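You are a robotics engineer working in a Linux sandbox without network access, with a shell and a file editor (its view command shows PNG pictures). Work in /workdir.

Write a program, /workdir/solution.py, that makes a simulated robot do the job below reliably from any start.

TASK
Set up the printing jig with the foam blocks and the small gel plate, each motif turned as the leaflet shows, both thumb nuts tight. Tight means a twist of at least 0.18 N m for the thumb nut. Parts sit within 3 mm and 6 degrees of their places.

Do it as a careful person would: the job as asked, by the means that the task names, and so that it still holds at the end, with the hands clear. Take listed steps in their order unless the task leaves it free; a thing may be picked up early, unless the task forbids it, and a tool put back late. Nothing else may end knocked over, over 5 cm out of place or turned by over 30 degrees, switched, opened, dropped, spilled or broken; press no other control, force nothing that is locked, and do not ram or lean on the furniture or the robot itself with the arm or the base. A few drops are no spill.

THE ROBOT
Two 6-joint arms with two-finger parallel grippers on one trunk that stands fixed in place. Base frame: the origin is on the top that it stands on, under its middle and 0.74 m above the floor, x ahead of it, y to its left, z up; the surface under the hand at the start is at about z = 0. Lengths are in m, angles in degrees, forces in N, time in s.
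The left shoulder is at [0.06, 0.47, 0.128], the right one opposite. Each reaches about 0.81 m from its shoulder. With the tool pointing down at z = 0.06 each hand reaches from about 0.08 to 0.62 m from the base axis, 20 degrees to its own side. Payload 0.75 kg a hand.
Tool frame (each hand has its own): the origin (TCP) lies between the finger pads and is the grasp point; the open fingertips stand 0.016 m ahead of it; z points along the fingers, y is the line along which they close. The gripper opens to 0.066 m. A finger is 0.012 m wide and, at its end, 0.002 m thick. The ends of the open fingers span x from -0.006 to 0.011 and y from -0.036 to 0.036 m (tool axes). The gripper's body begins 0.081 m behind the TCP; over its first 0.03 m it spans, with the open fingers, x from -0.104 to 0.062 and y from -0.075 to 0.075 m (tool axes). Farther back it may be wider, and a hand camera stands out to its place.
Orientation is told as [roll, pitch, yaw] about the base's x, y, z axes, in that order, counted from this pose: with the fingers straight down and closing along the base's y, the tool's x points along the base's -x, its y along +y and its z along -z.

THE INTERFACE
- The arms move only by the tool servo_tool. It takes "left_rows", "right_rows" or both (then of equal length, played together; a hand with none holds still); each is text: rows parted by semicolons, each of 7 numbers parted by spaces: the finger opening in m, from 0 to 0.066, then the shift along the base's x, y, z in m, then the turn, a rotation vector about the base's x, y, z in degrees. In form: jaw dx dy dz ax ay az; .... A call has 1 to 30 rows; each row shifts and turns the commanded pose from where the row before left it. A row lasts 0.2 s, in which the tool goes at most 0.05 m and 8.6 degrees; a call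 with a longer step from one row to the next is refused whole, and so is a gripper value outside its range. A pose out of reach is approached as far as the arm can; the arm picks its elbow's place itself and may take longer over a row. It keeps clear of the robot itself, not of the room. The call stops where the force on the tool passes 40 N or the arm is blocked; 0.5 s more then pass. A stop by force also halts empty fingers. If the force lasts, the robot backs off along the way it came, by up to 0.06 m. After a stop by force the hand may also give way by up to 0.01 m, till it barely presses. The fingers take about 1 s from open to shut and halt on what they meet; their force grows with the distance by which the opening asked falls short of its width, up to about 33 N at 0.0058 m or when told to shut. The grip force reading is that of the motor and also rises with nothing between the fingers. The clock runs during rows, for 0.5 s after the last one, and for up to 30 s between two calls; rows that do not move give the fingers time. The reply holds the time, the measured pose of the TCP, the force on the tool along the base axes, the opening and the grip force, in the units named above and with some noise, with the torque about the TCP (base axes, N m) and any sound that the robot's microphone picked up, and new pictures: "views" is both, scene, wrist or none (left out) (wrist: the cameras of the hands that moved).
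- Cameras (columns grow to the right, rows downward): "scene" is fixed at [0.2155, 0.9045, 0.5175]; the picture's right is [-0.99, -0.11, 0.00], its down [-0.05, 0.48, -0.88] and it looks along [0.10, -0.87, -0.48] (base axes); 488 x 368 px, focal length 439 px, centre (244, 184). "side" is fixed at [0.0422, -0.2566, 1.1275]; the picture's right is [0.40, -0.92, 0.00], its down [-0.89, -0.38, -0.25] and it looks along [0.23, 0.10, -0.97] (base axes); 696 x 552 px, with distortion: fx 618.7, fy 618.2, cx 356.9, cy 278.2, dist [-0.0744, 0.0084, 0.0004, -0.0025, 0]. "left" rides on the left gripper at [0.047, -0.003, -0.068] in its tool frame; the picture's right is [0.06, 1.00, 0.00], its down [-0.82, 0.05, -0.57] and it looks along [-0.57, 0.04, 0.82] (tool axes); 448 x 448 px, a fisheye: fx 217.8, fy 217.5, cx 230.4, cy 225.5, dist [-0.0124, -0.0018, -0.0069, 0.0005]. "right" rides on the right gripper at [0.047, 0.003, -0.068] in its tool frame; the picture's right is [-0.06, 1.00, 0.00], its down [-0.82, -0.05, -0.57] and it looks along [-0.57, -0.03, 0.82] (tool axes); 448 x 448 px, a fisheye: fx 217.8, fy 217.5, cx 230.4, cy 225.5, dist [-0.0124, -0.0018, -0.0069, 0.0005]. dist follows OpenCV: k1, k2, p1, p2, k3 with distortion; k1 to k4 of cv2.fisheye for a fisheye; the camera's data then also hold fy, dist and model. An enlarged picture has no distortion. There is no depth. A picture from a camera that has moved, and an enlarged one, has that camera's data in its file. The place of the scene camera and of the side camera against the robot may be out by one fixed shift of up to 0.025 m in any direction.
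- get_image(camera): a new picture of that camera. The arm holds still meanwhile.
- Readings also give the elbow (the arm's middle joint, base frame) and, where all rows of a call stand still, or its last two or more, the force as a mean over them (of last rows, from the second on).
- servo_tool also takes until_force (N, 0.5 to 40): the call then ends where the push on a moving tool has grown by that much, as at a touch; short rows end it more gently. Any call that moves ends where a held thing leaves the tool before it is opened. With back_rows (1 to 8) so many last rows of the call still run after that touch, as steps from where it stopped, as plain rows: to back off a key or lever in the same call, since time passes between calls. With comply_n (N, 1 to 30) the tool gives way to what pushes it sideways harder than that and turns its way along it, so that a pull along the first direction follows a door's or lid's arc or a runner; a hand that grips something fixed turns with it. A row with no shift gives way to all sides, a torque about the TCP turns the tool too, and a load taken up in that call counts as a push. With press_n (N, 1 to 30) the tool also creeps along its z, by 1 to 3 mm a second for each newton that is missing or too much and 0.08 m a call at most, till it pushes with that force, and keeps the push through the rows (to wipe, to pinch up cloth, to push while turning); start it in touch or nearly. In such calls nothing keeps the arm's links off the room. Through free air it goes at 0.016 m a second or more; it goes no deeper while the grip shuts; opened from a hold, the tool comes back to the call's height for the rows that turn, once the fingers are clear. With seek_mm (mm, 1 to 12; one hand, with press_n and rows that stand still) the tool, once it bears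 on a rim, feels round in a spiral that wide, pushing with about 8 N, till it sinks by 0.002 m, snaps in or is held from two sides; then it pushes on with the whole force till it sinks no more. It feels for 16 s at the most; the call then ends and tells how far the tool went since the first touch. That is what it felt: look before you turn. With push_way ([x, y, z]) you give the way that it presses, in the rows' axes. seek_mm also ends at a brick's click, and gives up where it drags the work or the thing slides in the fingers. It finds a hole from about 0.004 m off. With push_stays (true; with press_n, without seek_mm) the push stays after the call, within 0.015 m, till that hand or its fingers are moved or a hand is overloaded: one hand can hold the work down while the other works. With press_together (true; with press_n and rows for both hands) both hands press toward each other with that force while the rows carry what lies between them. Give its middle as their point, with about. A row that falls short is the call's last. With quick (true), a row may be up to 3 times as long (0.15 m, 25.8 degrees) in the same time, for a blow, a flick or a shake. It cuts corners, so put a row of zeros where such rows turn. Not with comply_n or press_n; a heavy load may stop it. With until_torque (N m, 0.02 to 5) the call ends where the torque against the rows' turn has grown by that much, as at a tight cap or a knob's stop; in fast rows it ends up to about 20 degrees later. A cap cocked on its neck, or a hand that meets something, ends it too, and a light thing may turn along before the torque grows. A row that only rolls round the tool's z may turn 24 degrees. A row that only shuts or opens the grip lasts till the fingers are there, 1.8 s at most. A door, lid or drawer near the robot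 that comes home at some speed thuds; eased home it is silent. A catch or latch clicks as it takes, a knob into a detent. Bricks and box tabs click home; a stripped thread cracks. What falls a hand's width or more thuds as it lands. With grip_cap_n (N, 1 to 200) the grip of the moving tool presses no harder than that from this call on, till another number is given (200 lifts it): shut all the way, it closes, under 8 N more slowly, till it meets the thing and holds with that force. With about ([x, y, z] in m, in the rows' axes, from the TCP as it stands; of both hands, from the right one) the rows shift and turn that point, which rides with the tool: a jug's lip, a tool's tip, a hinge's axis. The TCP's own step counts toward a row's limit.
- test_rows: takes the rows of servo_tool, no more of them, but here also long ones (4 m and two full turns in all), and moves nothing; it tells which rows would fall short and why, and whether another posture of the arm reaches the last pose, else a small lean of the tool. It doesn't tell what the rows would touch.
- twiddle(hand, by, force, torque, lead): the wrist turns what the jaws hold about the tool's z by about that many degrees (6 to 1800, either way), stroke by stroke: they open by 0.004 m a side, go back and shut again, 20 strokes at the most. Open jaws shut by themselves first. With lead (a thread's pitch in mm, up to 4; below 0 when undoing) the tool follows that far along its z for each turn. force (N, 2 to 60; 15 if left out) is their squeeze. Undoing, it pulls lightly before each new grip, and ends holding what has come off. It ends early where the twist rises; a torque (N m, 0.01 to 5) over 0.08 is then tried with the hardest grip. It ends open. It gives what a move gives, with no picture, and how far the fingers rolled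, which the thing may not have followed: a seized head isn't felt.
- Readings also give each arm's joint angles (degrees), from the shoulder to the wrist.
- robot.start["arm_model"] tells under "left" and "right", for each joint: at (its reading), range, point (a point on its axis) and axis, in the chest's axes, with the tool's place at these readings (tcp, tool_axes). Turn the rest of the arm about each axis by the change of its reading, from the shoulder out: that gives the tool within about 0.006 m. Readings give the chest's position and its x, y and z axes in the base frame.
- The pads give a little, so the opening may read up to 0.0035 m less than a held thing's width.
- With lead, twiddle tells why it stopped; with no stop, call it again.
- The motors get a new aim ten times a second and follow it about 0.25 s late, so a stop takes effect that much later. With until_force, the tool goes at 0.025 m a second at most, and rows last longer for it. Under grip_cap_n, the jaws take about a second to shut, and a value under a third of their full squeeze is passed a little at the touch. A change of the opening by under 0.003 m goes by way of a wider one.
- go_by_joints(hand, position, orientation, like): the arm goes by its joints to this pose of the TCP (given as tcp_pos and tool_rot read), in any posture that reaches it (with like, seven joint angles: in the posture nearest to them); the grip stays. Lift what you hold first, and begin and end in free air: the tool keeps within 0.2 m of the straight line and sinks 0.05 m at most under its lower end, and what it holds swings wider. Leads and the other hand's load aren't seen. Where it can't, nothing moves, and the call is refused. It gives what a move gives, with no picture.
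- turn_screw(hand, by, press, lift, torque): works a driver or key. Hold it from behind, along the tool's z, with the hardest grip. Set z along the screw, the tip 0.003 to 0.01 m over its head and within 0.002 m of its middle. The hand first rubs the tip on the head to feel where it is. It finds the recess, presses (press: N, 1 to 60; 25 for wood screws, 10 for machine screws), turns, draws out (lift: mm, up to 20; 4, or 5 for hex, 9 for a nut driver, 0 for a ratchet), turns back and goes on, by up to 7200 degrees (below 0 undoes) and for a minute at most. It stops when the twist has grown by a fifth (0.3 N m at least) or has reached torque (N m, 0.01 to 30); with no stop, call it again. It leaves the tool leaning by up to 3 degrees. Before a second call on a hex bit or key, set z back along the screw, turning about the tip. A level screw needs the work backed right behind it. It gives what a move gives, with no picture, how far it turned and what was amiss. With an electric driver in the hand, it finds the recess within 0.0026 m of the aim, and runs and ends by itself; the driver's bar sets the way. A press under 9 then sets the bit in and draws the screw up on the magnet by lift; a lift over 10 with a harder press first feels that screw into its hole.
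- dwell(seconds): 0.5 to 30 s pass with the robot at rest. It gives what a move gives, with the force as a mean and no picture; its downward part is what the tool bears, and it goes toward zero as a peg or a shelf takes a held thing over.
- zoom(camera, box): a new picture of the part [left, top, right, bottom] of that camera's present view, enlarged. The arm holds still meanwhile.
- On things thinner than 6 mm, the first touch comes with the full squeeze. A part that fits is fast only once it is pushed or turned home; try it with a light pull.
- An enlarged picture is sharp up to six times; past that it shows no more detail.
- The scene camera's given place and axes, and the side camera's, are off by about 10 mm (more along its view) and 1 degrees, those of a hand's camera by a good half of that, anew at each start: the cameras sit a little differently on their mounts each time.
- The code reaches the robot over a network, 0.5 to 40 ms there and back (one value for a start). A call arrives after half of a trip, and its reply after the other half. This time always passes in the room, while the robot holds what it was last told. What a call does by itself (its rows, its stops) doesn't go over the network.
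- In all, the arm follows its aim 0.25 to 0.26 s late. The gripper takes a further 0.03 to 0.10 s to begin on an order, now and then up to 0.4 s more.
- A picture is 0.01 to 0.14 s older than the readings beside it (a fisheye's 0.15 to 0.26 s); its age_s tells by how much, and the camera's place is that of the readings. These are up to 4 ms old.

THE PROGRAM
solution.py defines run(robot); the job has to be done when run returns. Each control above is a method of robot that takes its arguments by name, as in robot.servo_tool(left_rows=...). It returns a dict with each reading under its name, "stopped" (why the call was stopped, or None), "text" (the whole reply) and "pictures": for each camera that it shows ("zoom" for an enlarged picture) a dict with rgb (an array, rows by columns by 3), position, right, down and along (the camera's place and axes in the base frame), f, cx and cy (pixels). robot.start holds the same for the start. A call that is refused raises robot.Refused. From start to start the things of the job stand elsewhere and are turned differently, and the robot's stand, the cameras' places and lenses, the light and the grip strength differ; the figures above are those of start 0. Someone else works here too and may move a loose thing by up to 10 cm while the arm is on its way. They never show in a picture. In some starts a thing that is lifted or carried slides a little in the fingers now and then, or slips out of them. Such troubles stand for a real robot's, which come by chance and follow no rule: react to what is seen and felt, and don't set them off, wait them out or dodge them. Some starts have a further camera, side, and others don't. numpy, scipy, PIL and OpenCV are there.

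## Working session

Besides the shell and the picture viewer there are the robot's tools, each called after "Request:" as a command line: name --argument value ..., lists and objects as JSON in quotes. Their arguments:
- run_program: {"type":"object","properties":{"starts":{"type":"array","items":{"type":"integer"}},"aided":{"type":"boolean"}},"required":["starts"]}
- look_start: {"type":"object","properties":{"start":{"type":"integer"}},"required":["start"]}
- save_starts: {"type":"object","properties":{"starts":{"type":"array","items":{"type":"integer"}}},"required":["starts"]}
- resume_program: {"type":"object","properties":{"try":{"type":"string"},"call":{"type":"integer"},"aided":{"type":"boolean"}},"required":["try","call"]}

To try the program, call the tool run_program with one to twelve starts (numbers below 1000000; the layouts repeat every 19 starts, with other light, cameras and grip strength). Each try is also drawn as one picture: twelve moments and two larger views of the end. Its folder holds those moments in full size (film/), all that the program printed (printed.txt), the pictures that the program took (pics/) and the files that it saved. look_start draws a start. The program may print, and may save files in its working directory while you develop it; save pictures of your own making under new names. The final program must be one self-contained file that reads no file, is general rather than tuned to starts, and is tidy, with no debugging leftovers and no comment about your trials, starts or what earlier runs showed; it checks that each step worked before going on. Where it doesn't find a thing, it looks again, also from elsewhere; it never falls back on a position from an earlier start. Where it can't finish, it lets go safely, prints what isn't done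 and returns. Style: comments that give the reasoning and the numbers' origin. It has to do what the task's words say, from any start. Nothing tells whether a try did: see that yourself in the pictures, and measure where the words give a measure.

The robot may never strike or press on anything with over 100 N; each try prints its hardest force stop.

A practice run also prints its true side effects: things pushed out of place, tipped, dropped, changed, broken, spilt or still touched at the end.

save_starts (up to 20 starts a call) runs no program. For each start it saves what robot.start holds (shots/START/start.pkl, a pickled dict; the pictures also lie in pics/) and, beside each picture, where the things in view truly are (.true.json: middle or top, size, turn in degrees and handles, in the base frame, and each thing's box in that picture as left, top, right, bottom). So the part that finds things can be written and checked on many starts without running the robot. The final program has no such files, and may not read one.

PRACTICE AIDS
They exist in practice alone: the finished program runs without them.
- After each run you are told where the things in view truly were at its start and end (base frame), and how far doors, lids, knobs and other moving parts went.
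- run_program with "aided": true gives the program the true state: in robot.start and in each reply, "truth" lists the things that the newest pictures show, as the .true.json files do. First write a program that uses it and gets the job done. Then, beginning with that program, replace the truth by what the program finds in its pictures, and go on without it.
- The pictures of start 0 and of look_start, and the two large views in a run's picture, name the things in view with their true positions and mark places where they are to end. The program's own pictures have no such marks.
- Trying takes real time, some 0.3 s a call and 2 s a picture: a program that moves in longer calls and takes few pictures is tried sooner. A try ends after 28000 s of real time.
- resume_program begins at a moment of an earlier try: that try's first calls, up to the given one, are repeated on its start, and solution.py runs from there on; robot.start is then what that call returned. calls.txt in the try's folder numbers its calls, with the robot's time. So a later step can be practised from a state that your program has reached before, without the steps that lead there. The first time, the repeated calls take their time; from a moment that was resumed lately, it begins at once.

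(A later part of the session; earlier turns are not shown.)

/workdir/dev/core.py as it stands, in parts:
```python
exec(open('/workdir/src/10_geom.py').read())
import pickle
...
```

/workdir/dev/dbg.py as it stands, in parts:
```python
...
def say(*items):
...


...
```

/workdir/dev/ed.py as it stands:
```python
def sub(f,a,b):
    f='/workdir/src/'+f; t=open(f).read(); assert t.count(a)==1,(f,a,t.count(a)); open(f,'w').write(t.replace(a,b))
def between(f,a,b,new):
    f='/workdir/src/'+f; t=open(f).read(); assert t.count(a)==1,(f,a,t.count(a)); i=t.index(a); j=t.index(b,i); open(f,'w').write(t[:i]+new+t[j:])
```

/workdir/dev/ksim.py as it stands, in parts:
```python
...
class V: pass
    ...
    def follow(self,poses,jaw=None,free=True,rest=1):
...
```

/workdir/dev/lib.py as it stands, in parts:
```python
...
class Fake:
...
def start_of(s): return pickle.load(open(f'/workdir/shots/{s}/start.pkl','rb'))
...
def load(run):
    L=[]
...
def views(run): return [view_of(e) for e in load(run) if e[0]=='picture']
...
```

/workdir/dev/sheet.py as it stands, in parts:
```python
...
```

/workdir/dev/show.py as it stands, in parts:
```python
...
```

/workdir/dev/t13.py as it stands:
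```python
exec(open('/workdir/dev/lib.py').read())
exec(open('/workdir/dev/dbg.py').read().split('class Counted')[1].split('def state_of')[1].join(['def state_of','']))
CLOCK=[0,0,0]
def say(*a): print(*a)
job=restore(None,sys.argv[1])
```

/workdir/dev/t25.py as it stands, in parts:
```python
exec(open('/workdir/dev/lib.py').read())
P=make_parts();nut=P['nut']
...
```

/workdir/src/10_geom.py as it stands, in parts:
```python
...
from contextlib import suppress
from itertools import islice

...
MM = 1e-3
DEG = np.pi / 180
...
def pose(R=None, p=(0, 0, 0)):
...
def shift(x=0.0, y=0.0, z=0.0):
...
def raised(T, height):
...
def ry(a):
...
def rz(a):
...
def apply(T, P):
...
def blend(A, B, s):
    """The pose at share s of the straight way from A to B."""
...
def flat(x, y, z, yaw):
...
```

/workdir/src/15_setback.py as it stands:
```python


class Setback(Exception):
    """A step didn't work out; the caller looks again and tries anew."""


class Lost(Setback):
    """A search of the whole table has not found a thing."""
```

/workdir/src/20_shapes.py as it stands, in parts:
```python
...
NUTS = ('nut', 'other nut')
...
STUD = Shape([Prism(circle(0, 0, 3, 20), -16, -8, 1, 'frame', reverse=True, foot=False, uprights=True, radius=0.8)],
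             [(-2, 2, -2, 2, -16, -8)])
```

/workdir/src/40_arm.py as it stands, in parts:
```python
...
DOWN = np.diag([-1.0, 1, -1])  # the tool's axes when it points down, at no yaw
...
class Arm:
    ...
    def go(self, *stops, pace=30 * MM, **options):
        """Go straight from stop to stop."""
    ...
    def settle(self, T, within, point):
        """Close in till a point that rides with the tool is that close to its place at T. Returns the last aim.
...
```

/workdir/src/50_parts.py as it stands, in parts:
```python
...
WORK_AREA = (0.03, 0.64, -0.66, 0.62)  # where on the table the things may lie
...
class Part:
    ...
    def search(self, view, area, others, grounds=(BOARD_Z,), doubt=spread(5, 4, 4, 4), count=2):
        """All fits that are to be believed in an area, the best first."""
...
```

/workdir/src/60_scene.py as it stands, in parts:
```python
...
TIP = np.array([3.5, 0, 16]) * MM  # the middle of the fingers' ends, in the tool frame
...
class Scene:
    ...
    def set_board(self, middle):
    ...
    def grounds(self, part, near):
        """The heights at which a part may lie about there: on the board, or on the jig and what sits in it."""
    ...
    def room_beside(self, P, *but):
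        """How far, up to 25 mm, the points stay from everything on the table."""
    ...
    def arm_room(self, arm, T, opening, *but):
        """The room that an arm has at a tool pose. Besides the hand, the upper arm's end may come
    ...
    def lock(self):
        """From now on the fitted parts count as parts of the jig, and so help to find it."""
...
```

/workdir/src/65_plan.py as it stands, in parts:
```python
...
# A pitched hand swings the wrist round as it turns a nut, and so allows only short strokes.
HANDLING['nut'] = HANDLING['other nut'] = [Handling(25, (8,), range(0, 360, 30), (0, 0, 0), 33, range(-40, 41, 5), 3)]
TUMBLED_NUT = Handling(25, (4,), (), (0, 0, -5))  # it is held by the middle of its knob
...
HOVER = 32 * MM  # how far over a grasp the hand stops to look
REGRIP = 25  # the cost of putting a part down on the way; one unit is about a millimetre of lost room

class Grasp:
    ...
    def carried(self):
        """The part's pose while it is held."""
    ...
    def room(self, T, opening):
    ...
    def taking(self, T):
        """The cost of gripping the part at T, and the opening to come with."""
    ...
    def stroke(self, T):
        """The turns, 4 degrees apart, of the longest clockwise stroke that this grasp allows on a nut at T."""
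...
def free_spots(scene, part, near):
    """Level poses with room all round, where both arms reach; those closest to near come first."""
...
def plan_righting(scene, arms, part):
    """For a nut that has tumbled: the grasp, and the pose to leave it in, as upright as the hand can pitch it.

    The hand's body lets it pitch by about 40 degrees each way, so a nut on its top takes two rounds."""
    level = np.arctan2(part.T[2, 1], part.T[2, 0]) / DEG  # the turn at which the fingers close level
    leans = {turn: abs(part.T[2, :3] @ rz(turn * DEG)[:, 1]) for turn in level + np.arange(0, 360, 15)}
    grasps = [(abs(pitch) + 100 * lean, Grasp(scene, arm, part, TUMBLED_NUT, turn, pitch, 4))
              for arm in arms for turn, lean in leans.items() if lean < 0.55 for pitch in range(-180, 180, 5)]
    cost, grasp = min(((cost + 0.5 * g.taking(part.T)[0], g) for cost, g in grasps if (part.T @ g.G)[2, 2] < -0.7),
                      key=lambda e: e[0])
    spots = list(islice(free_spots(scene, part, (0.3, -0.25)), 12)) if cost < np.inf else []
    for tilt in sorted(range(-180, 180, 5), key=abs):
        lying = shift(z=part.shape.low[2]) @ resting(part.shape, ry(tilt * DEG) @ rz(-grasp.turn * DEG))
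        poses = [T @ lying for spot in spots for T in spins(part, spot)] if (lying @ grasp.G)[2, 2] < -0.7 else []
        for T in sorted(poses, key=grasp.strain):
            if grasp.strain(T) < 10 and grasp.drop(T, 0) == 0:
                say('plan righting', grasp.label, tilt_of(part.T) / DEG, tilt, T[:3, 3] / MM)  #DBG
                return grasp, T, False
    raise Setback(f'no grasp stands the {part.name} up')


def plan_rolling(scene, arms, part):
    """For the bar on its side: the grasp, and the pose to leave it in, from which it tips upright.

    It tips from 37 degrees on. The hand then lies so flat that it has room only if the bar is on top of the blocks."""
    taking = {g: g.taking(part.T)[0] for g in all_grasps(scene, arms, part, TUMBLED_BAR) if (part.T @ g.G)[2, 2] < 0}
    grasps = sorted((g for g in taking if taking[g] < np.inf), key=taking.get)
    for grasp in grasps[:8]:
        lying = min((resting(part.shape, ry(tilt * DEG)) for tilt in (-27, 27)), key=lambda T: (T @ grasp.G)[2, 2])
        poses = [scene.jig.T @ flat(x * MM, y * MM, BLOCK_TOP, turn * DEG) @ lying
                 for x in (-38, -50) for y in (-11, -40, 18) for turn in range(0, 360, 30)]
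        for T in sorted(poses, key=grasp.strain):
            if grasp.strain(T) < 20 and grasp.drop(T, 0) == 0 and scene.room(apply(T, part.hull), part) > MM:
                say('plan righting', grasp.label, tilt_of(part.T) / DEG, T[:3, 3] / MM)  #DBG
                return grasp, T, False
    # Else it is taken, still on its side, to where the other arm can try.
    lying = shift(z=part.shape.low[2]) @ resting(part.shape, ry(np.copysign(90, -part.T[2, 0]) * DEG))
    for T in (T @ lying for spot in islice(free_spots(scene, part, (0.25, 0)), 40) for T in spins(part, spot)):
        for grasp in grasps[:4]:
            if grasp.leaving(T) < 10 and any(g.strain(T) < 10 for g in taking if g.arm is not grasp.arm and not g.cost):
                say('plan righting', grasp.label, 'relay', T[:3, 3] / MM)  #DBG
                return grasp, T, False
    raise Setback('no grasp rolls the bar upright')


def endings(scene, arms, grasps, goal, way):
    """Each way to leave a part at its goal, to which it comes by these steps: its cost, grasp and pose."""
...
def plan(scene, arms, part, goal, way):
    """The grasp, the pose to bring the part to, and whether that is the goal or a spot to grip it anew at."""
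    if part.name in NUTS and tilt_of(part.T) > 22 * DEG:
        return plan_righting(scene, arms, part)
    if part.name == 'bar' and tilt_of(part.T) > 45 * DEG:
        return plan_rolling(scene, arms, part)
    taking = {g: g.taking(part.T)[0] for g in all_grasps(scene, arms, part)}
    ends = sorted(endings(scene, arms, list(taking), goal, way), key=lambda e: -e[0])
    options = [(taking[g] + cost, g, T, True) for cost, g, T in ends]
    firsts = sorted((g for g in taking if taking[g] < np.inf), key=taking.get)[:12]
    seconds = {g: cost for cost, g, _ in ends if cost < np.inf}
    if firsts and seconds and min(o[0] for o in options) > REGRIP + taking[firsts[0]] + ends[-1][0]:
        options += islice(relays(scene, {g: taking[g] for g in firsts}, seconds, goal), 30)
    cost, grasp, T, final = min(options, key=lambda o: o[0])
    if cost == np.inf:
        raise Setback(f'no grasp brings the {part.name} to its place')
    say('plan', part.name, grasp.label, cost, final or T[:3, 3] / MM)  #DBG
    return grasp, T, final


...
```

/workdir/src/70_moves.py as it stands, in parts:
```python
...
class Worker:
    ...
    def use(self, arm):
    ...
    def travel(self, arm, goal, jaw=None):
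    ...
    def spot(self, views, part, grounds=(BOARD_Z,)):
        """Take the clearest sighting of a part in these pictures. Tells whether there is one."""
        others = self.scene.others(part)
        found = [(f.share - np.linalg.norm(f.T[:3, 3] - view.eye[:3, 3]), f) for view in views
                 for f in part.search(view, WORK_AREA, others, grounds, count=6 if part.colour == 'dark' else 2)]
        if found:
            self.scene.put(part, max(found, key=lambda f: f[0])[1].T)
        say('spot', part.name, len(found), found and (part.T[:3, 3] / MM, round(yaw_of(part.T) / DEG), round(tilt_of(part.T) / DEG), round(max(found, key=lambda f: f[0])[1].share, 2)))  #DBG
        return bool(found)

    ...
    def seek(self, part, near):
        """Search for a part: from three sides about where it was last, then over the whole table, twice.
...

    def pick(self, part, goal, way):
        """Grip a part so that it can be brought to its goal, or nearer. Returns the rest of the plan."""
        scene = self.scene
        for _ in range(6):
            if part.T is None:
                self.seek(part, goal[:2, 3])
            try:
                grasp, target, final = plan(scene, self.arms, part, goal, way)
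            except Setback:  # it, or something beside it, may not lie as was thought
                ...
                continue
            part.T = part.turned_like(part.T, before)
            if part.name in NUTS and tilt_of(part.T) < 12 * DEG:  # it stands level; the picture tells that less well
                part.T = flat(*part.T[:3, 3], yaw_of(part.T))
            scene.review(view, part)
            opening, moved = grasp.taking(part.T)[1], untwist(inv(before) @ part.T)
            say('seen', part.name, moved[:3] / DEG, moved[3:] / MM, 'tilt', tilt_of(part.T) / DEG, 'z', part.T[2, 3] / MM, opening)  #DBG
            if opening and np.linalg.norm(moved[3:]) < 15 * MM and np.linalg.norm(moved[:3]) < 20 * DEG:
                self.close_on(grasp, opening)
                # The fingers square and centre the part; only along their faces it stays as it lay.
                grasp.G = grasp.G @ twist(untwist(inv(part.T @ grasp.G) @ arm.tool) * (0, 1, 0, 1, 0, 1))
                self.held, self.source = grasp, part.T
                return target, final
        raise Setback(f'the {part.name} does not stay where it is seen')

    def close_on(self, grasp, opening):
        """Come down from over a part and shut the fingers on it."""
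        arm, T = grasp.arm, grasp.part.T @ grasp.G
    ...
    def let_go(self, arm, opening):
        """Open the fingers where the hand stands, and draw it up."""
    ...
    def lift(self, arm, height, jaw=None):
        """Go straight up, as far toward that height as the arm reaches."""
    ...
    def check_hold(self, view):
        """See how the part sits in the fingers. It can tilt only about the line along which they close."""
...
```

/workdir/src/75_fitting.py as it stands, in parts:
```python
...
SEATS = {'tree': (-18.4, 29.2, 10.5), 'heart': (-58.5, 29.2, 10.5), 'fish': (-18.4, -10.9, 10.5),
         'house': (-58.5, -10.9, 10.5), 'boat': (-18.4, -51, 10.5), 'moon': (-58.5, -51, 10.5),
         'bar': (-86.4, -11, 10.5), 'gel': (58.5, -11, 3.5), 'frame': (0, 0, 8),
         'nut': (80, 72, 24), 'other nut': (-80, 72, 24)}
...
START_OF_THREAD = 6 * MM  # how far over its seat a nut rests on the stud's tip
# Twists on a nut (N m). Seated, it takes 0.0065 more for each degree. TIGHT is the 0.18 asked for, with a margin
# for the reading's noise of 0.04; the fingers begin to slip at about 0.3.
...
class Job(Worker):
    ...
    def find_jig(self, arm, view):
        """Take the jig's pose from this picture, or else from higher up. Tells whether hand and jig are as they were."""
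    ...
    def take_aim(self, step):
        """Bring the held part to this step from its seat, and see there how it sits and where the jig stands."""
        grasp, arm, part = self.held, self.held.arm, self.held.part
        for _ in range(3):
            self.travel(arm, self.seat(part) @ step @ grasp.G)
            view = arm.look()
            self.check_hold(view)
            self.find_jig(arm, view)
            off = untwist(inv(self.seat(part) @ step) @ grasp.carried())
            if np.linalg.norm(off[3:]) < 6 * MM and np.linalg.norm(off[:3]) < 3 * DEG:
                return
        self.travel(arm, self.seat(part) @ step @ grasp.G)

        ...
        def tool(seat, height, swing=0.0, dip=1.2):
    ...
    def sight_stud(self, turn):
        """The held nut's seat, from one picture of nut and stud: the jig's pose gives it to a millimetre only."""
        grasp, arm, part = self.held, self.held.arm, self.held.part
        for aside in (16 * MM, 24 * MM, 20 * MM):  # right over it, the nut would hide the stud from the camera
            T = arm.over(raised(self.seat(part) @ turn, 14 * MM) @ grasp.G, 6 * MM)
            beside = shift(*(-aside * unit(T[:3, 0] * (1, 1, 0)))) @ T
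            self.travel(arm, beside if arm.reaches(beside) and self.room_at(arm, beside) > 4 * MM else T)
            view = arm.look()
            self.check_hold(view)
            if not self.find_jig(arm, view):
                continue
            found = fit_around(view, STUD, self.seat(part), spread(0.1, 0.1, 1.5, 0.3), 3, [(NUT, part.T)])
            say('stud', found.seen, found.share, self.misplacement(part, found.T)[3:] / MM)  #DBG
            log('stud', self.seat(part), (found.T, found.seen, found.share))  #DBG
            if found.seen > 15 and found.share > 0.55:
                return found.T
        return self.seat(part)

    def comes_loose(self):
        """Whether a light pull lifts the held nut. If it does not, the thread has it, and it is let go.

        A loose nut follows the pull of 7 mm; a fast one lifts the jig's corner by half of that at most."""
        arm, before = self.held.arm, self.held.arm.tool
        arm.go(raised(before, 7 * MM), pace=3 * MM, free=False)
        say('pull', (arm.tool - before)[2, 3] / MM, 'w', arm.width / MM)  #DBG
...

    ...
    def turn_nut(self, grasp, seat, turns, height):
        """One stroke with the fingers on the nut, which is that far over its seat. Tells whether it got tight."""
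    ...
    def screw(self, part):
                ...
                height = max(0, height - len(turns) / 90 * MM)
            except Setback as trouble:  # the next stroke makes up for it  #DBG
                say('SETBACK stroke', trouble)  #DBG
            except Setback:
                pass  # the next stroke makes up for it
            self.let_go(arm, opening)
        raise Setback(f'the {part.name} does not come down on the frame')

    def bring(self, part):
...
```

```bash
cd /workdir && for d in runs/029_* runs/03[1-6]_*; do [ -f $d/say.txt ] && awk -v d=$d '/ pull /{ if ($5>1.4 && $5<6.0) {print d, $0; n=3; next} } n>0 && /NUT|ON STUD|screw|SETBACK|stud/{print "      ", substr($0,1,150); n--}' $d/say.txt; done
```

```text
runs/031_start42 [452 873s p68] pull 5.71 w 24.40
       [455 886s p69] stud 26 0.52 [-0.44  0.94  0.02]
       [457 888s p70] stud 27 0.65 [-0.5 -0.5 -0. ]
       [476 911s p70] ON STUD -1.40 0 [-1.11 -0.74 11.19] [-0.76  0.24  6.19] [-0.64 -0.14  4.84]
runs/031_start47 [276 580s p59] pull 2.79 w 23.60
       [279 584s p59] screw ('right', 0, 0, 8) 332
       [282 597s p60] NUT 44 0.75 [0.86 0.85 3.26] [-0.01 -0.13] expected 4.49
       [305 634s p61] NUT 44 0.69 [0.36 0.31 1.06] [-0.01 -0.07] expected 2.34
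runs/031_start47 [470 890s p74] pull 2.54 w 23.30
       [473 894s p74] screw ('right', 0, -5, 8) 332
       [476 909s p75] NUT 44 0.65 [-0.25  0.01  3.33] [-0.   -0.01] expected 4.38
       [500 948s p76] NUT 44 0.67 [-0.16  0.02  2.15] [0.07 0.05] expected 2.41
runs/033_start57 [261 532s p62] pull 1.54 w 24.40
       [264 536s p62] screw ('right', 0, 0, 8) 332
       [267 549s p63] NUT 44 0.81 [0.22 0.69 4.17] [0.08 0.13] expected 3.71
       [292 587s p64] NUT 44 0.82 [0.04 0.74 3.37] [0.01 0.15] expected 3.25
runs/033_start60 [779 1354s p126] pull 4.24 w 23.70
       [782 1358s p126] screw ('left', 0, 0, 8) 332
       [785 1368s p127] NUT 44 0.76 [-0.61 -0.6   6.04] [-0.05 -0.07] expected 5.79
       [809 1406s p128] NUT 44 0.79 [-0.56 -0.48  5.26] [-0.1  -0.06] expected 5.12
runs/033_start63 [453 850s p69] pull 5.20 w 23.50
       [455 856s p70] stud 0 0.00 [0. 0. 0.]
       [457 857s p71] stud 0 0.00 [0. 0. 0.]
       [459 859s p72] stud 0 0.00 [0. 0. 0.]
runs/033_start69 [436 803s p67] pull 2.49 w 23.20
       [439 807s p67] screw ('left', 0, -10, 8) 332
       [443 821s p68] NUT 44 0.68 [-0.5   0.15  5.5 ] [-0.17  0.12] expected 6.00
       [466 859s p69] NUT 44 0.70 [-0.38 -0.04  4.75] [-0.25  0.05] expected 4.58
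runs/033_start74 [426 810s p65] pull 1.46 w 24.20
       [429 814s p65] screw ('left', 0, 0, 8) 332
       [432 828s p66] NUT 44 0.73 [-0.15 -0.29  4.19] [ 0.13 -0.05] expected 4.27
       [455 865s p67] NUT 44 0.79 [-0.67  0.04  3.62] [0.14 0.11] expected 3.27
runs/034_start65 [649 1162s p88] pull 5.93 w 24.00
       [656 1179s p91] stud 27 0.62 [ 0.11 -0.32  0.01]
       [675 1202s p91] ON STUD 1 0 [ 2.13 -0.22 10.82] [ 2.26 -0.29  7.82] [1.82 6.08 7.91]
       [683 1220s p94] stud 27 0.60 [-0.08 -0.35  0.01]
runs/034_start65 [768 1345s p102] pull 1.61 w 23.40
       [771 1349s p102] screw ('right', 0, -5, 8) 332
       [774 1362s p103] NUT 44 0.75 [-0.88 -0.22  5.74] [-0.03 -0.08] expected 6.00
       [801 1403s p104] NUT 44 0.68 [-0.83 -0.06  5.18] [-0.11 -0.07] expected 4.82
runs/034_start66 [267 524s p55] pull 2.08 w 23.50
       [270 527s p55] screw ('right', 0, 0, 8) 332
       [273 541s p56] NUT 44 0.73 [-0.05 -0.69  3.36] [-0.06 -0.17] expected 3.11
       [296 577s p57] NUT 44 0.74 [-0.06 -0.71  2.47] [ 0.1  -0.01] expected 2.44
runs/034_start67 [268 534s p59] pull 5.21 w 23.50
       [271 546s p60] stud 27 0.61 [ 0.68 -0.01  0.02]
       [290 569s p60] ON STUD -1.40 0 [-1.63 -0.95  9.21] [-0.33 -0.92  6.88] [-2.48 -0.04  4.61]
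       [294 575s p60] screw ('right', 0, 0, 8) 340
runs/034_start76 [294 583s p60] pull 1.64 w 24.40
       [297 587s p60] screw ('right', 0, 0, 8) 332
       [300 600s p61] NUT 44 0.71 [-0.44 -0.61  4.6 ] [-0.09  0.04] expected 5.63
       [324 638s p62] NUT 44 0.78 [-0.18 -0.43  3.15] [0.03 0.13] expected 3.68
runs/036_start71 [244 478s p58] pull 4.44 w 23.60
       [247 482s p58] screw ('right', 0, -20, 8) 152
       [251 492s p60] NUT 46 0.06 [182.35  -6.68 -17.19] [ 60.06 -74.98] expected 5.50
       [262 522s p65] SETBACK no grasp brings the nut to its place
```

```bash
cd /workdir && cat dev/ksim.py; cat dev/why.py | head -40
```

```text
"""ksim.py first last : the motion logic on made-up layouts, with ideal arms and eyes"""
import sys,traceback
exec(open('/workdir/dev/t6.py').read().split("if __name__")[0])
from multiprocessing import Pool
NOTES=[]
def say(*a):
    if a[0] in('SETBACK','plan','plan righting','screw'): NOTES.append(a)
SMALLS=[n for n in SEATS if n!='frame']
def clear(sc,p,T,gap):
    pts=p.shape.points(8*MM);P=apply(T,pts[pts[:,2]<p.shape.low[2]+MM]);P=np.vstack([P+(0,0,h) for h in(0.002,0.012)])
    keep=sc.fixed
    if p.name=='frame': sc.fixed=[keep[0],keep[1],keep[3]]
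    r=sc.room_beside(P,p); sc.fixed=keep
    return r>gap and .04<T[0,3]<.62 and -.6<T[1,3]<.56
def lay(sc,p,x,y,yaw):
    if p.name=='jig': return flat(x,y,JIG_Z,yaw)
    if p.name=='frame': return flat(x,y,.021,yaw)
    return flat(x,y,sc.ground(np.array([x,y,0]))-p.shape.low[2],yaw)
def layout(s,R):
    if s<19: return true_scene(s)
    sc=Scene();sc.set_board((R.choice([.423,.473]),R.choice([.002,-.048])))
    for n in ['jig','frame']+SMALLS:
        p=sc.parts[n]
        for k in range(500):
            i=R.randint(19);src=true_scene.cache[i]
            m=n if n in('jig','frame') else R.choice(list(NUTS) if n in NUTS else SMALLS[:-2])
            xy=src.parts[m].T[:2,3]-src.board+sc.board+R.randn(2)*(.012 if n=='jig' else .025)
            yaw=R.uniform(-np.pi,np.pi) if R.rand()<.7 else -np.pi/2
            T=lay(sc,p,*xy,yaw)
            if n in NUTS and R.rand()<.06: T=flat(*xy,T[2,3]+p.shape.low[2],yaw)@resting(NUT,rx(90*DEG))
            if n=='bar' and s%7==0: T=flat(*xy,T[2,3]+p.shape.low[2],yaw)@resting(BAR,ry(90*DEG))
            if clear(sc,p,T,8*MM): p.T=T;break
        else: return layout(s,R)
    return sc
true_scene.cache=[true_scene(i) for i in range(19)]
class V: pass
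def one(s):
    global fit_around
    R=np.random.RandomState(s);NOTES.clear();t0=time.time()
    job=Job(Fake(start_of(s%19)));sc=job.scene=layout(s,R);stat=dict(rows=0,room=1,elbow=999,where=None)
    for a in job.arms: a.offsets=R.randn(6)*[.5,.5,.5,1.5,1.5,1.5]*DEG;a.between=0
    def follow(self,poses,jaw=None,free=True,rest=1):
        for T in poses:
            q=joints_at(self.hand,T)-self.offsets;stat['elbow']=min(stat['elbow'],q[2]/DEG);stat['rows']+=1
            if (q<LOWEST-[2*DEG,2*DEG,8*DEG,2*DEG,2*DEG,2*DEG]).any() or (q>HIGHEST+2*DEG).any(): NOTES.append(('LIMIT',q/DEG))
            hp=apply(T,HAND_POINTS);r=sc.room(hp,*sc.parts.values())
            if r<stat['room']: stat['room'],stat['where']=r,T[:3,3]
        self.q=joints_at(self.hand,(shift(*R.randn(3)*.0005)@poses[-1]) if poses else self.tool)-self.offsets
        if jaw is not None: self.jaw=jaw;self.width=jaw
    def grip(self,jaw,**k):
        if jaw>0: self.between=0
        self.jaw,self.width=jaw,max(jaw,self.between)
    def look(self):
        v=V();v.eye=self.tool@self.mount;return v
    Arm.follow,Arm.grip,Arm.look=follow,grip,look
    def close_on(grasp,opening):
        grasp.arm.between=grasp.width-MM;Worker.close_on(job,grasp,opening)
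    job.close_on=close_on
    def move(p,near,r):
        for k in range(100):
            T=lay(sc,p,*(near+R.uniform(-r,r,2)),R.uniform(-3,3))
            if clear(sc,p,T,4*MM): return T
    lost={}
    def locate(view,p,*a,**k):
        if p.name=='bar' and 15*DEG<tilt_of(p.T)<40*DEG: p.T=flat(*p.T[:2,3],JIG_Z+BLOCK_TOP+.02,np.arctan2(-p.T[0,1],p.T[1,1]))
        if s>=19 and p is not sc.jig and p.name!='frame' and np.linalg.norm((p.T-job.seat(p))[:2,3])>.03 and R.rand()<.06:
            T=move(p,p.T[:2,3],.07)
            if T is not None: p.T=T
        return True
    sc.locate=locate;sc.review=lambda *a:None
    def nut_height(grasp,turn,height):
        arm,part=grasp.arm,grasp.part;job.use(arm);job.travel(arm, arm.over(raised(job.seat(part) @ turn, height) @ grasp.G, HOVER), OPEN);return height
    job.nut_height=nut_height
    def check_hold(view):
        g=job.held;g.part.T=g.carried()
    job.check_hold=check_hold;job.find_jig=lambda *a:True
    job.spot=lambda *a:True
    fit_around=lambda view,shape,T,*a:Fit(T,30,R.choice([.3,.8]))
    def comes_loose():
        if np.linalg.norm((job.held.carried()-job.seat(job.held.part))[:2,3])>.01 or R.rand()<.3: return True
        job.let_go(job.held.arm,.037);return False
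    job.comes_loose=comes_loose
    def turn_nut(grasp,seat,turns,height):
        grasp.arm.follow([raised(seat@T,height)@grasp.G for T in turns[::3]]);return height<1e-4
    job.turn_nut=turn_nut
    def insert(turn):
        if s>=19 and R.rand()<.08: raise Setback('made up')
        p=job.held.part;Job.insert(job,turn);p.T=job.seat(p)@turn
    job.insert=insert
    job.press_home=lambda p:0*Job.press_home(job,p)
    res='ok'
    try:
        for a in job.arms:
            n=0
            for roll,lean,tilt,d in CALIBRATION_VIEWS:
                with suppress(Setback): job.look_at(a,sc.jig.T[:3,3],d,roll,lean,tilt);n+=1
            for xy in SURVEY[a.hand][:4]:
                try: job.look_at(a,(*xy,.02),.21)
                except Setback as e: NOTES.append(('SETBACK','survey',e))
            if n<6: NOTES.append(('SETBACK','calibration views',n))
        for name in SEATS: job.fit_part(sc.parts[name])
        job.finish()
    except Setback as e:
        res=f'FAIL {name}: {e} at {np.round(sc.parts[name].T[:3,3],3)} jig {np.round(sc.jig.T[:2,3],3)} {yaw_of(sc.jig.T)/DEG:.0f} board {sc.board}'
        pickle.dump({n:p.T for n,p in sc.parts.items()},open(f'/tmp/ks_{s}.pkl','wb'))
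    except Exception: res='CRASH '+traceback.format_exc()
    sb=[' '.join(str(x) for x in n[1:]) for n in NOTES if n[0] in('SETBACK','LIMIT') and 'made up' not in str(n[1])]
    nuts=[f'{n[1][0][0]}{n[1][2]}:{n[2]}' for n in NOTES if n[0]=='screw']
    return s,res,sb,nuts,stat,time.time()-t0,sum(n[0]=='plan' and n[4] is not True or n[0]=='plan righting' for n in NOTES),list(NOTES) if len(sys.argv)==2 else None
if __name__=='__main__':
    if len(sys.argv)==2:
        r=one(int(sys.argv[1]));[print(*n) for n in r[-1]];print(r[1]);sys.exit()
    bad=0
    with Pool(os.cpu_count()) as P:
        for s,res,sb,nuts,st,t,rel,_ in P.imap(one,range(int(sys.argv[1]),int(sys.argv[2])) if sys.argv[1]!='list' else map(int,sys.argv[2:])):
            bad+=res!='ok'
            if res!='ok' or sb or st['room']<-3*MM or s<19 or sys.argv[1]=='list': print(s,res,nuts,f"room {st['room']/MM:.0f} elbow {st['elbow']:.0f} relays {rel} {t:.0f}s",len(sb),sb[:2],flush=True)
    print('bad',bad)
"""why.py SEED|STATE PART : why each grasp fails"""
import sys
if sys.argv[1].isdigit():
    sys.argv=[sys.argv[0],sys.argv[1],sys.argv[2]]
    exec(open('/workdir/dev/ksim.py').read().rsplit("if __name__",1)[0])
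    s=int(sys.argv[1]);R=np.random.RandomState(s);job=Job(Fake(start_of(s%19)));sc=job.scene=layout(s,R)
    for a in job.arms: a.offsets=R.randn(6)*[.5,.5,.5,1.5,1.5,1.5]*DEG
    if os.path.exists(f'/tmp/ks_{s}.pkl'):
        for n,T in pickle.load(open(f'/tmp/ks_{s}.pkl','rb')).items():
            sc.parts[n].T=T
        for n in SEATS:
            if n==sys.argv[2]: break
            sc.parts[n].T=job.seat(sc.parts[n]);sc.fitted.append(sc.parts[n])
else:
    exec(open('/workdir/dev/t13.py').read());sc=job.scene
p=sc.parts[sys.argv[2]]
def blocker(arm,T,opening,*but):
    q = joints_at(arm.hand, T)
    upper_end = SHOULDER[arm.hand] + rz(q[0]) @ ry(q[1]) @ (0, 0, UPPER_ARM[2])
    forearm = np.linspace(chain(arm.hand, q)[0], apply(T, (0, 0, -HAND)), 7)
    G=dict(finger=apply(T,np.vstack(both_fingers(FINGER_POINTS, opening))),hand=apply(T,HAND_POINTS),upper=(upper_end-(0,.055,0))[None],fore=forearm-(.035,0,0))
    O=list(zip(['robot','walls','rails','leaflet'],sc.fixed))+[(n,(o.shape,o.T)) for n,o in sc.parts.items() if o.T is not None and o not in but]
    r=[(sh.distance(apply(inv(P),pts)).min(),g,n) for g,pts in G.items() for n,(sh,P) in O]+[((pts[:,2]-sc.ground(pts)).min(),g,'ground') for g,pts in G.items()]
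    d,g,n=min(r);return f'{g}/{n} {d/MM:.0f}'
def why(g,T):
    tool=T@g.G
    for h in(0,HOVER+5*MM):
        q=joints_at(g.arm.hand,raised(tool,h))-g.arm.offsets
        bad=np.flatnonzero((q<LOWEST+SPARE)|(q>HIGHEST-SPARE))
        if len(bad): return f'q{bad[0]}={q[bad[0]]/DEG:.0f}'+'^'*(h>0)
    return blocker(g.arm,tool,g.width+5*MM,p)+' ^'+blocker(g.arm,raised(tool,HOVER),g.width+5*MM,p)
if __name__=='__main__':
  print(p.T[:3,3],yaw_of(p.T)/DEG,tilt_of(p.T)/DEG,'board',sc.board,'jig',sc.jig.T[:2,3],yaw_of(sc.jig.T)/DEG)
  for g in all_grasps(sc,job.arms,p):
    a,b=why(g,p.T),why(g,job.seat(p))
    if not(a.startswith('q2') and (b.startswith('q2') or p.name in NUTS)): print(g.label,a,'|',b if p.name not in NUTS else '')
```

```bash
cd /workdir && python3 dev/show.py 036_start71 228,230,232,251 1.75 110,130,340,360
```

```text
228 [('nut', 32, np.float64(0.77)), ('jig', 426, np.float64(0.77)), ('stud', 0, 0.0)]
230 [('nut', 32, np.float64(0.79)), ('jig', 483, np.float64(0.71)), ('stud', 1, np.float64(0.63))]
232 [('nut', 32, np.float64(0.81)), ('jig', 493, np.float64(0.72)), ('stud', 6, np.float64(0.72))]
251 []
```

View /workdir/dev/s.png

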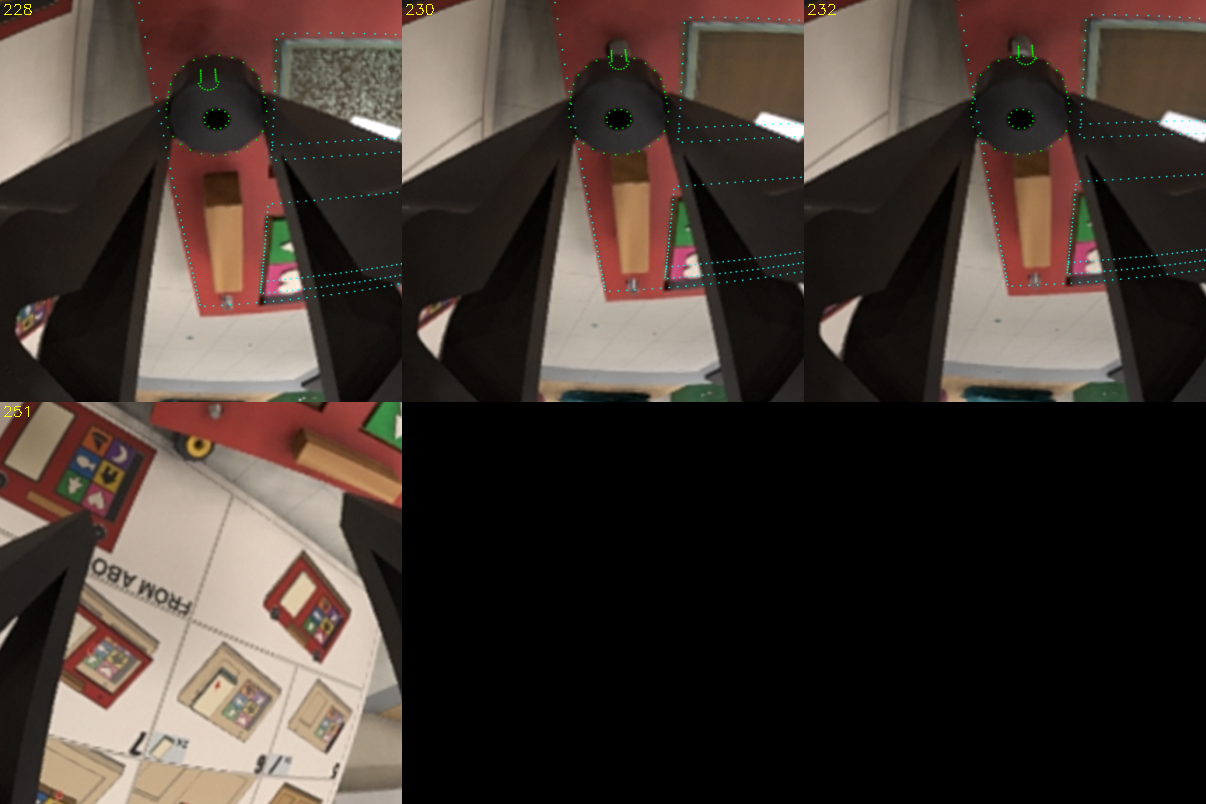

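```bash
cd /workdir && cp -r src src_old_034 && cat dev/lib.py | head -60 && python3 - <<'E'
exec(open('/workdir/dev/ed.py').read())
sub('15_setback.py','''class Lost(Setback):
    """A search of the whole table has not found a thing."""
''','''class Lost(Setback):
    """A search of the whole table has not found a thing."""


class Cramped(Setback):
    """The fingers have no room to grip a thing where it lies."""

''')
sub('65_plan.py','''    spots = list(islice(free_spots(scene, part, (0.3, -0.25)), 12)) if cost < np.inf else []
''','''    if cost == np.inf:
        raise Cramped(f'no grasp gets at the {part.name}')
    spots = list(islice(free_spots(scene, part, (0.3, -0.25)), 12))
''')
sub('65_plan.py','''    raise Setback('no grasp rolls the bar upright')
''','''    raise Cramped('no grasp rolls the bar upright')


def plan_raking(scene, arms, part):
    """For a part that no grasp gets at: an arm, and the stops by which its shut fingers push the part into the open."""
    body, pushes = apply(part.T, part.hull), []
    middle = np.r_[body[:, :2].mean(0), body[:, 2].min() + 7 * MM]  # pushed so low, it slides and does not tip
    for heading in np.arange(0, 360, 15) * DEG:
        way = rz(heading)[:, 0]
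        rooms = [scene.room(body + (0, 0, 4 * MM) + s * way, part) for s in np.linspace(0, RAKE, 7)]
        if min(rooms) > min(rooms[0], 0) - 3 * MM:
            gain = scene.room_beside(body + RAKE * way, part) - 0.15 * np.linalg.norm((middle + RAKE * way)[:2] - (0.3, 0))
            pushes.append((gain, heading, way))
    leans = [np.eye(3)] + [rz(a * DEG) @ ry(lean * DEG) @ rz(-a * DEG) for lean in (15, 30, 45) for a in range(0, 360, 45)]
    for _, heading, way in sorted(pushes, key=lambda p: -p[0]):
        behind = ((middle - body) @ way).max()
        for lean, turn, arm, gap in product(leans, (90, 270, 0, 180), arms, (10 * MM, 20 * MM)):
            R = lean @ rz(heading + turn * DEG) @ DOWN
            start, end = (pose(R, middle + s * way - R @ TIP) for s in (-behind - gap, RAKE - behind))
            stops = [raised(start, 45 * MM), start, end]
            # The arm is soft, so the fingers may just graze what stands beside the part.
            if (all(map(arm.reaches, stops)) and scene.arm_room(arm, stops[0], 0) > 4 * MM
                    and all(scene.arm_room(arm, raised(start, h), 0) > -MM for h in (0, 20 * MM))
                    and all(scene.arm_room(arm, blend(start, end, s), 0, part) > -MM for s in (0.25, 0.5, 0.75, 1))):
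                say('plan raking', part.name, arm.hand, heading / DEG, turn, np.arccos(lean[2, 2]) / DEG, middle / MM)  #DBG
                return arm, stops
    raise Setback(f'no finger gets at the {part.name}')
''')
sub('65_plan.py','''REGRIP = 25 ''','''RAKE = 45 * MM  # how far a part is pushed to get it out of a corner
REGRIP = 25 ''')
sub('65_plan.py','''    ends = sorted(endings(''','''    if min(taking.values()) == np.inf:
        raise Cramped(f'no grasp gets at the {part.name}')
    ends = sorted(endings(''')
sub('65_plan.py','''    if firsts and seconds and min''','''    if seconds and min''')
sub('10_geom.py','from itertools import islice','from itertools import islice, product')
sub('70_moves.py','''    def pick(self, part, goal, way):''','''    def rake(self, part):
        """Push a part into the open, and find it there."""
        arm, stops = plan_raking(self.scene, self.arms, part)
        self.use(arm)
        self.travel(arm, stops[0], 0)
        arm.go(*stops[1:], pace=5 * MM, free=False)
        self.lift(arm, HOVER)
        self.seek(part, arm.tool[:2, 3])

    def pick(self, part, goal, way):''')
sub('70_moves.py','''        found = [(f.share - np.linalg.norm(f.T[:3, 3] - view.eye[:3, 3]), f) for view in views
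                 for f in part.search(view, WORK_AREA, others, grounds, count=6 if part.colour == 'dark' else 2)]
''','''        # Near ones count for more, and so do those that neither float nor sink into what they lie on.
        found = [(f.share - np.linalg.norm(f.T[:3, 3] - view.eye[:3, 3]) - 8 * abs(self.scene.room(apply(f.T, part.hull), part)), f)
                 for view in views
                 for f in part.search(view, WORK_AREA, others, grounds, count=6 if part.colour == 'dark' else 2)]
''')
sub('75_fitting.py','''            except Setback as trouble:
                reason, patience = trouble, patience - 5 * isinstance(trouble, Lost)
                say('SETBACK', trouble)  #DBG
''','''            except Setback as trouble:
                reason, patience = trouble, patience - 5 * isinstance(trouble, Lost)
                say('SETBACK', trouble)  #DBG
                if isinstance(trouble, Cramped):
                    with suppress(Setback):
                        self.rake(part)
''')
sub('75_fitting.py','''        for aside in (16 * MM, 24 * MM, 20 * MM):  # right''','''        for aside in np.array([16, 24, 32, 20]) * MM:  # right''')
sub('75_fitting.py','''            self.check_hold(view)
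            if not self.find_jig(arm, view):
                continue
''','''            self.check_hold(view)
            if apply(grasp.G, TIP)[2] > -3.5 * MM:
                raise Setback(f'the {part.name} has slid to the ends of the fingers')
            if not self.find_jig(arm, view):
                continue
''')
between('75_fitting.py','    def comes_loose(self):','    def turn_nut(','''    def comes_loose(self, rise=5 * MM):
        """Whether a light pull lifts the held nut by more than rise. If not, the thread has it, and it is let go.

        Of the pull of 7 mm, a loose nut follows 4 or more; a fast one mostly less than 2, as it lifts the jig's corner."""
        arm, before = self.held.arm, self.held.arm.tool
        arm.go(raised(before, 7 * MM), pace=3 * MM, free=False)
        say('pull', (arm.tool - before)[2, 3] / MM, 'w', arm.width / MM)  #DBG
        if arm.tool[2, 3] - before[2, 3] > rise or arm.width < self.held.width - 6 * MM:
            return True
        arm.go(before, pace=3 * MM, free=False)
        self.let_go(arm, self.held.width + 12 * MM)
        return False

    def set_on_stud(self):
        """Set the held nut on its stud, start the thread, and let it go."""
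        grasp, arm, part = self.held, self.held.arm, self.held.part
        turns = grasp.stroke(self.seat(part))
        if len(turns) < 12:
            raise Setback(f'the hand has no room to turn the {part.name}')
        for attempt, (x, y) in enumerate(STUD_AIMS):
            seat = self.sight_stud(turns[3])
            seat0 = seat  #DBG
            seat = shift(*((seat @ turns[3] @ grasp.G)[:3, :2] @ (x * MM, y * MM))) @ seat
            over = raised(seat @ turns[3], START_OF_THREAD + 4.5 * MM) @ grasp.G
            arm.go(arm.over(over, 5 * MM), over, pace=6 * MM)
            over = arm.settle(over, 0.8 * MM, TIP)
            w0 = ((grasp.carried() - seat0)[:3, 3] @ arm.tool[:3, :3] * (1, 1, -1)) / MM  #DBG
            arm.go(raised(over, -7.5 * MM), pace=3 * MM, free=False)
            w1 = ((grasp.carried() - seat0)[:3, 3] @ arm.tool[:3, :3] * (1, 1, -1)) / MM  #DBG
            self.turn_nut(grasp, seat, turns[3:], START_OF_THREAD)
            w2 = ((grasp.carried() - seat0)[:3, 3] @ arm.tool[:3, :3] * (1, 1, -1)) / MM  #DBG
            say('ON STUD', x, y, w0, w1, w2)  #DBG
            # A nut that is let go too soon falls off, so the test is strict at first. In case the thread
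            # has it after all, the nut is turned back, a little beyond where it began, before it is lifted.
            if not self.comes_loose((2.7 + 0.2 * attempt) * MM):
                return
            arm.follow([raised(seat @ T, START_OF_THREAD + 4 * MM) @ grasp.G for T in turns[::2][::-1]], free=False)
        raise Setback(f'the {part.name} does not find its stud')

''')
sub('75_fitting.py','''# Twists on a nut (N m).''','''# The nut's hole takes the stud from about 1 mm off. Each try aims elsewhere (mm, tool axes), most of all along the
# camera's view, as a picture tells distances least well.
STUD_AIMS = ((-0.7, 0), (-1.4, 0), (0, 0), (-1.4, 1), (-1.4, -1), (-2.4, 0), (0, 1), (0, -1), (1, 0), (-0.7, 0))
# Twists on a nut (N m).''')
sub('75_fitting.py','''            try:
                self.close_on(grasp, opening)
                tight = self.turn_nut(grasp, self.seat(part), turns, height)
                height = max(0, height - len(turns) / 90 * MM)
            except Setback as trouble:  # the next stroke makes up for it  #DBG
                say('SETBACK stroke', trouble)  #DBG
            except Setback:
                pass  # the next stroke makes up for it
''','''            with suppress(Setback):  # the next stroke makes up for one that fails
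                self.close_on(grasp, opening)
                tight = self.turn_nut(grasp, self.seat(part), turns, height)
                height = max(0, height - len(turns) / 90 * MM)
''')
E
python3 build.py
```

```text
import glob,pickle,sys,time,os
def log(*a): pass
for _f in sorted(glob.glob('/workdir/src/[1-8]*.py')): exec(compile(open(_f).read(),_f,'exec'))
np.set_printoptions(suppress=True,precision=2,linewidth=190)
sys.path.insert(0,'/workdir/dev')
from sheet import sheet
TRUTH=pickle.load(open('/workdir/dev/truth.pkl','rb'))
class Fake:
    def __init__(s,start): s.start=start
def start_of(s): return pickle.load(open(f'/workdir/shots/{s}/start.pkl','rb'))
def canvas(v,sc=2,mask=True):
    im=v.rgb[:,:,::-1].copy()
    if mask: im[v.clear==0]=im[v.clear==0]//2+np.uint8([60,0,0])
    return cv2.resize(im,None,fx=sc,fy=sc,interpolation=cv2.INTER_CUBIC)
def draw(im,v,shape,T,col=(0,255,0)):
    sc=im.shape[0]/v.rgb.shape[0]
    P=shape.edges((inv(T)@v.eye)[:3,3])[0]
    for u in v.pixels(apply(T,P)):
        if np.all(np.abs(u)<3000): cv2.circle(im,tuple(int(a) for a in np.round(((u+0.5)*sc-0.5)*8)),6,col,-1,cv2.LINE_AA,3)
    return im
def load(run):
    L=[]
    with open(sorted(glob.glob(f'/workdir/runs/{run}'+('' if 'start' in run else '*')))[0]+'/log.pkl','rb') as f:
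        while True:
            try: L.append(pickle.load(f))
            except EOFError: return L
def view_of(e,cal=None):
    hand,p,q,w,off,mount,white=e[3:10]
    a=Arm.__new__(Arm);a.hand,a.q,a.width,a.offsets,a.mount,a.white=hand,q,w,off,mount,white
    if cal: a.offsets,a.mount=cal
    v=a.view(dict(p,rgb=cv2.imdecode(p['rgb'],1)));v.arm=a;v.call=e[2];return v
def views(run): return [view_of(e) for e in load(run) if e[0]=='picture']
NAMES={'jig':'printing jig','frame':'red paper frame','bar':'black lock bar','gel':'small gel plate','heart':'pink heart block','tree':'green tree block','house':'yellow house block','fish':'blue fish block','moon':'purple moon block','boat':'orange boat block'}
def board_of(s): return np.array(TRUTH[s%19].get('white work board',{}).get('centre',[.423,.002])[:2])
def overlays(run,sc=3):
    """pictures with the fits logged after them"""
    out=[];P=make_parts()
    for e in load(run):
        if e[0]=='picture': v=view_of(e);v.fits=[];out.append(v)
        if e[0]=='stud': out[-1].fits.append(('stud',)+tuple(e[4]))
        if e[0] in('locate','hold') and e[5]: out[-1].fits.append((e[3],)+tuple(e[5]))
    return out
def drawn(v,sc=3):
    im=canvas(v,sc,False);P=make_parts()
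    for n,T,se,sh in v.fits: draw(im,v,STUD if n=='stud' else P[n].shape,T,(0,255,0) if n!='jig' else (255,255,0))
    return im
def crop(v,c,im,r=45):
    k=im.shape[0]/448;u=(v.pixels(np.array(c))*k).astype(int);r=int(r*k);im=cv2.copyMakeBorder(im,r,r,r,r,0);return im[max(u[1],0):u[1]+2*r,max(u[0],0):u[0]+2*r]
2026 lines
```

```bash
cd /workdir && cat > dev/t27.py <<'E'
exec(open('/workdir/dev/lib.py').read())
def say(*a): print(*a)
L=load('036_start71'); V=views('036_start71')
job=Job(Fake(start_of(71%19))); sc=job.scene
for a in job.arms:
    v=[v for v in V if v.arm.hand==a.hand][-1]; a.offsets,a.mount,a.white=v.arm.offsets,v.arm.mount,v.arm.white
os.system("grep board /workdir/runs/036_start71/say.txt")
sc.set_board([float(x)/1000 for x in open('/workdir/runs/036_start71/say.txt').read().split('board [')[1].split(']')[0].split()])
sc.jig.T=[e for e in L if e[0]=='locate' and e[3]=='jig' and e[5]][-1][5][0]
sc.fitted=[sc.parts[n] for n in SEATS if n not in NUTS]
for p in sc.fitted: p.T=np.eye(4)
sc.lock(); sc.parts['other nut'].T=flat(.557,-.244,.022,0)
p=sc.parts['nut']
for v in V:
    if v.call in (260,262,266,270,274,278,282,302):
        print(v.call,v.arm.hand)
        if job.spot([v],p,sc.grounds(p,np.array([.5,-.04]))):
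            t=time.time()
            try: plan(sc,job.arms,p,job.seat(p),[])
            except Setback as e:
                print('   ',repr(e))
                try: a,st=plan_raking(sc,job.arms,p); print('   ',[s[:3,3]/MM for s in st])
                except Setback as e: print('   ',repr(e))
            print('   %.1fs'%(time.time()-t))
E
python3 dev/t27.py
```

```text
[47 103s p22] board [468.   2.]
260 right
spot nut 1 (array([508.62, -57.55,  26.2 ]), 0, 46, np.float64(0.71))
    Cramped('no grasp gets at the nut')
    Setback('no finger gets at the nut')
   1.9s
262 right
spot nut 2 (array([506.33, -43.27,  22.06]), 0, 0, np.float64(0.75))
    Cramped('no grasp gets at the nut')
    Setback('no finger gets at the nut')
   1.5s
266 right
spot nut 2 (array([505.83, -40.02,  17.94]), -121, 41, np.float64(0.79))
    Cramped('no grasp gets at the nut')
    Setback('no finger gets at the nut')
   0.9s
270 right
spot nut 2 (array([502.79, -42.19,  22.04]), 0, 175, np.float64(0.76))
    Cramped('no grasp gets at the nut')
    Setback('no finger gets at the nut')
   2.4s
274 right
spot nut 2 (array([502.43, -42.67,  22.33]), 0, 174, np.float64(0.77))
    Cramped('no grasp gets at the nut')
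    Setback('no finger gets at the nut')
   2.6s
278 right
spot nut 1 (array([508.23, -42.13,   7.58]), 0, 173, np.float64(0.75))
    Cramped('no grasp gets at the nut')
    Setback('no finger gets at the nut')
   1.1s
282 right
spot nut 4 (array([502.83, -42.9 ,  22.32]), 0, 173, np.float64(0.78))
    Cramped('no grasp gets at the nut')
    Setback('no finger gets at the nut')
   2.5s
302 right
spot nut 1 (array([537.54, -56.47,  54.13]), 179, 91, np.float64(0.65))
    Setback('no grasp stands the nut up')
plan raking nut right 119.99999999999999 90 29.99999999999999 [537.4  -62.75  49.13]
    [array([537.28, -82.69, 106.47]), array([537.28, -82.69,  61.47]), array([509.78, -35.06,  61.47])]
   0.5s
```

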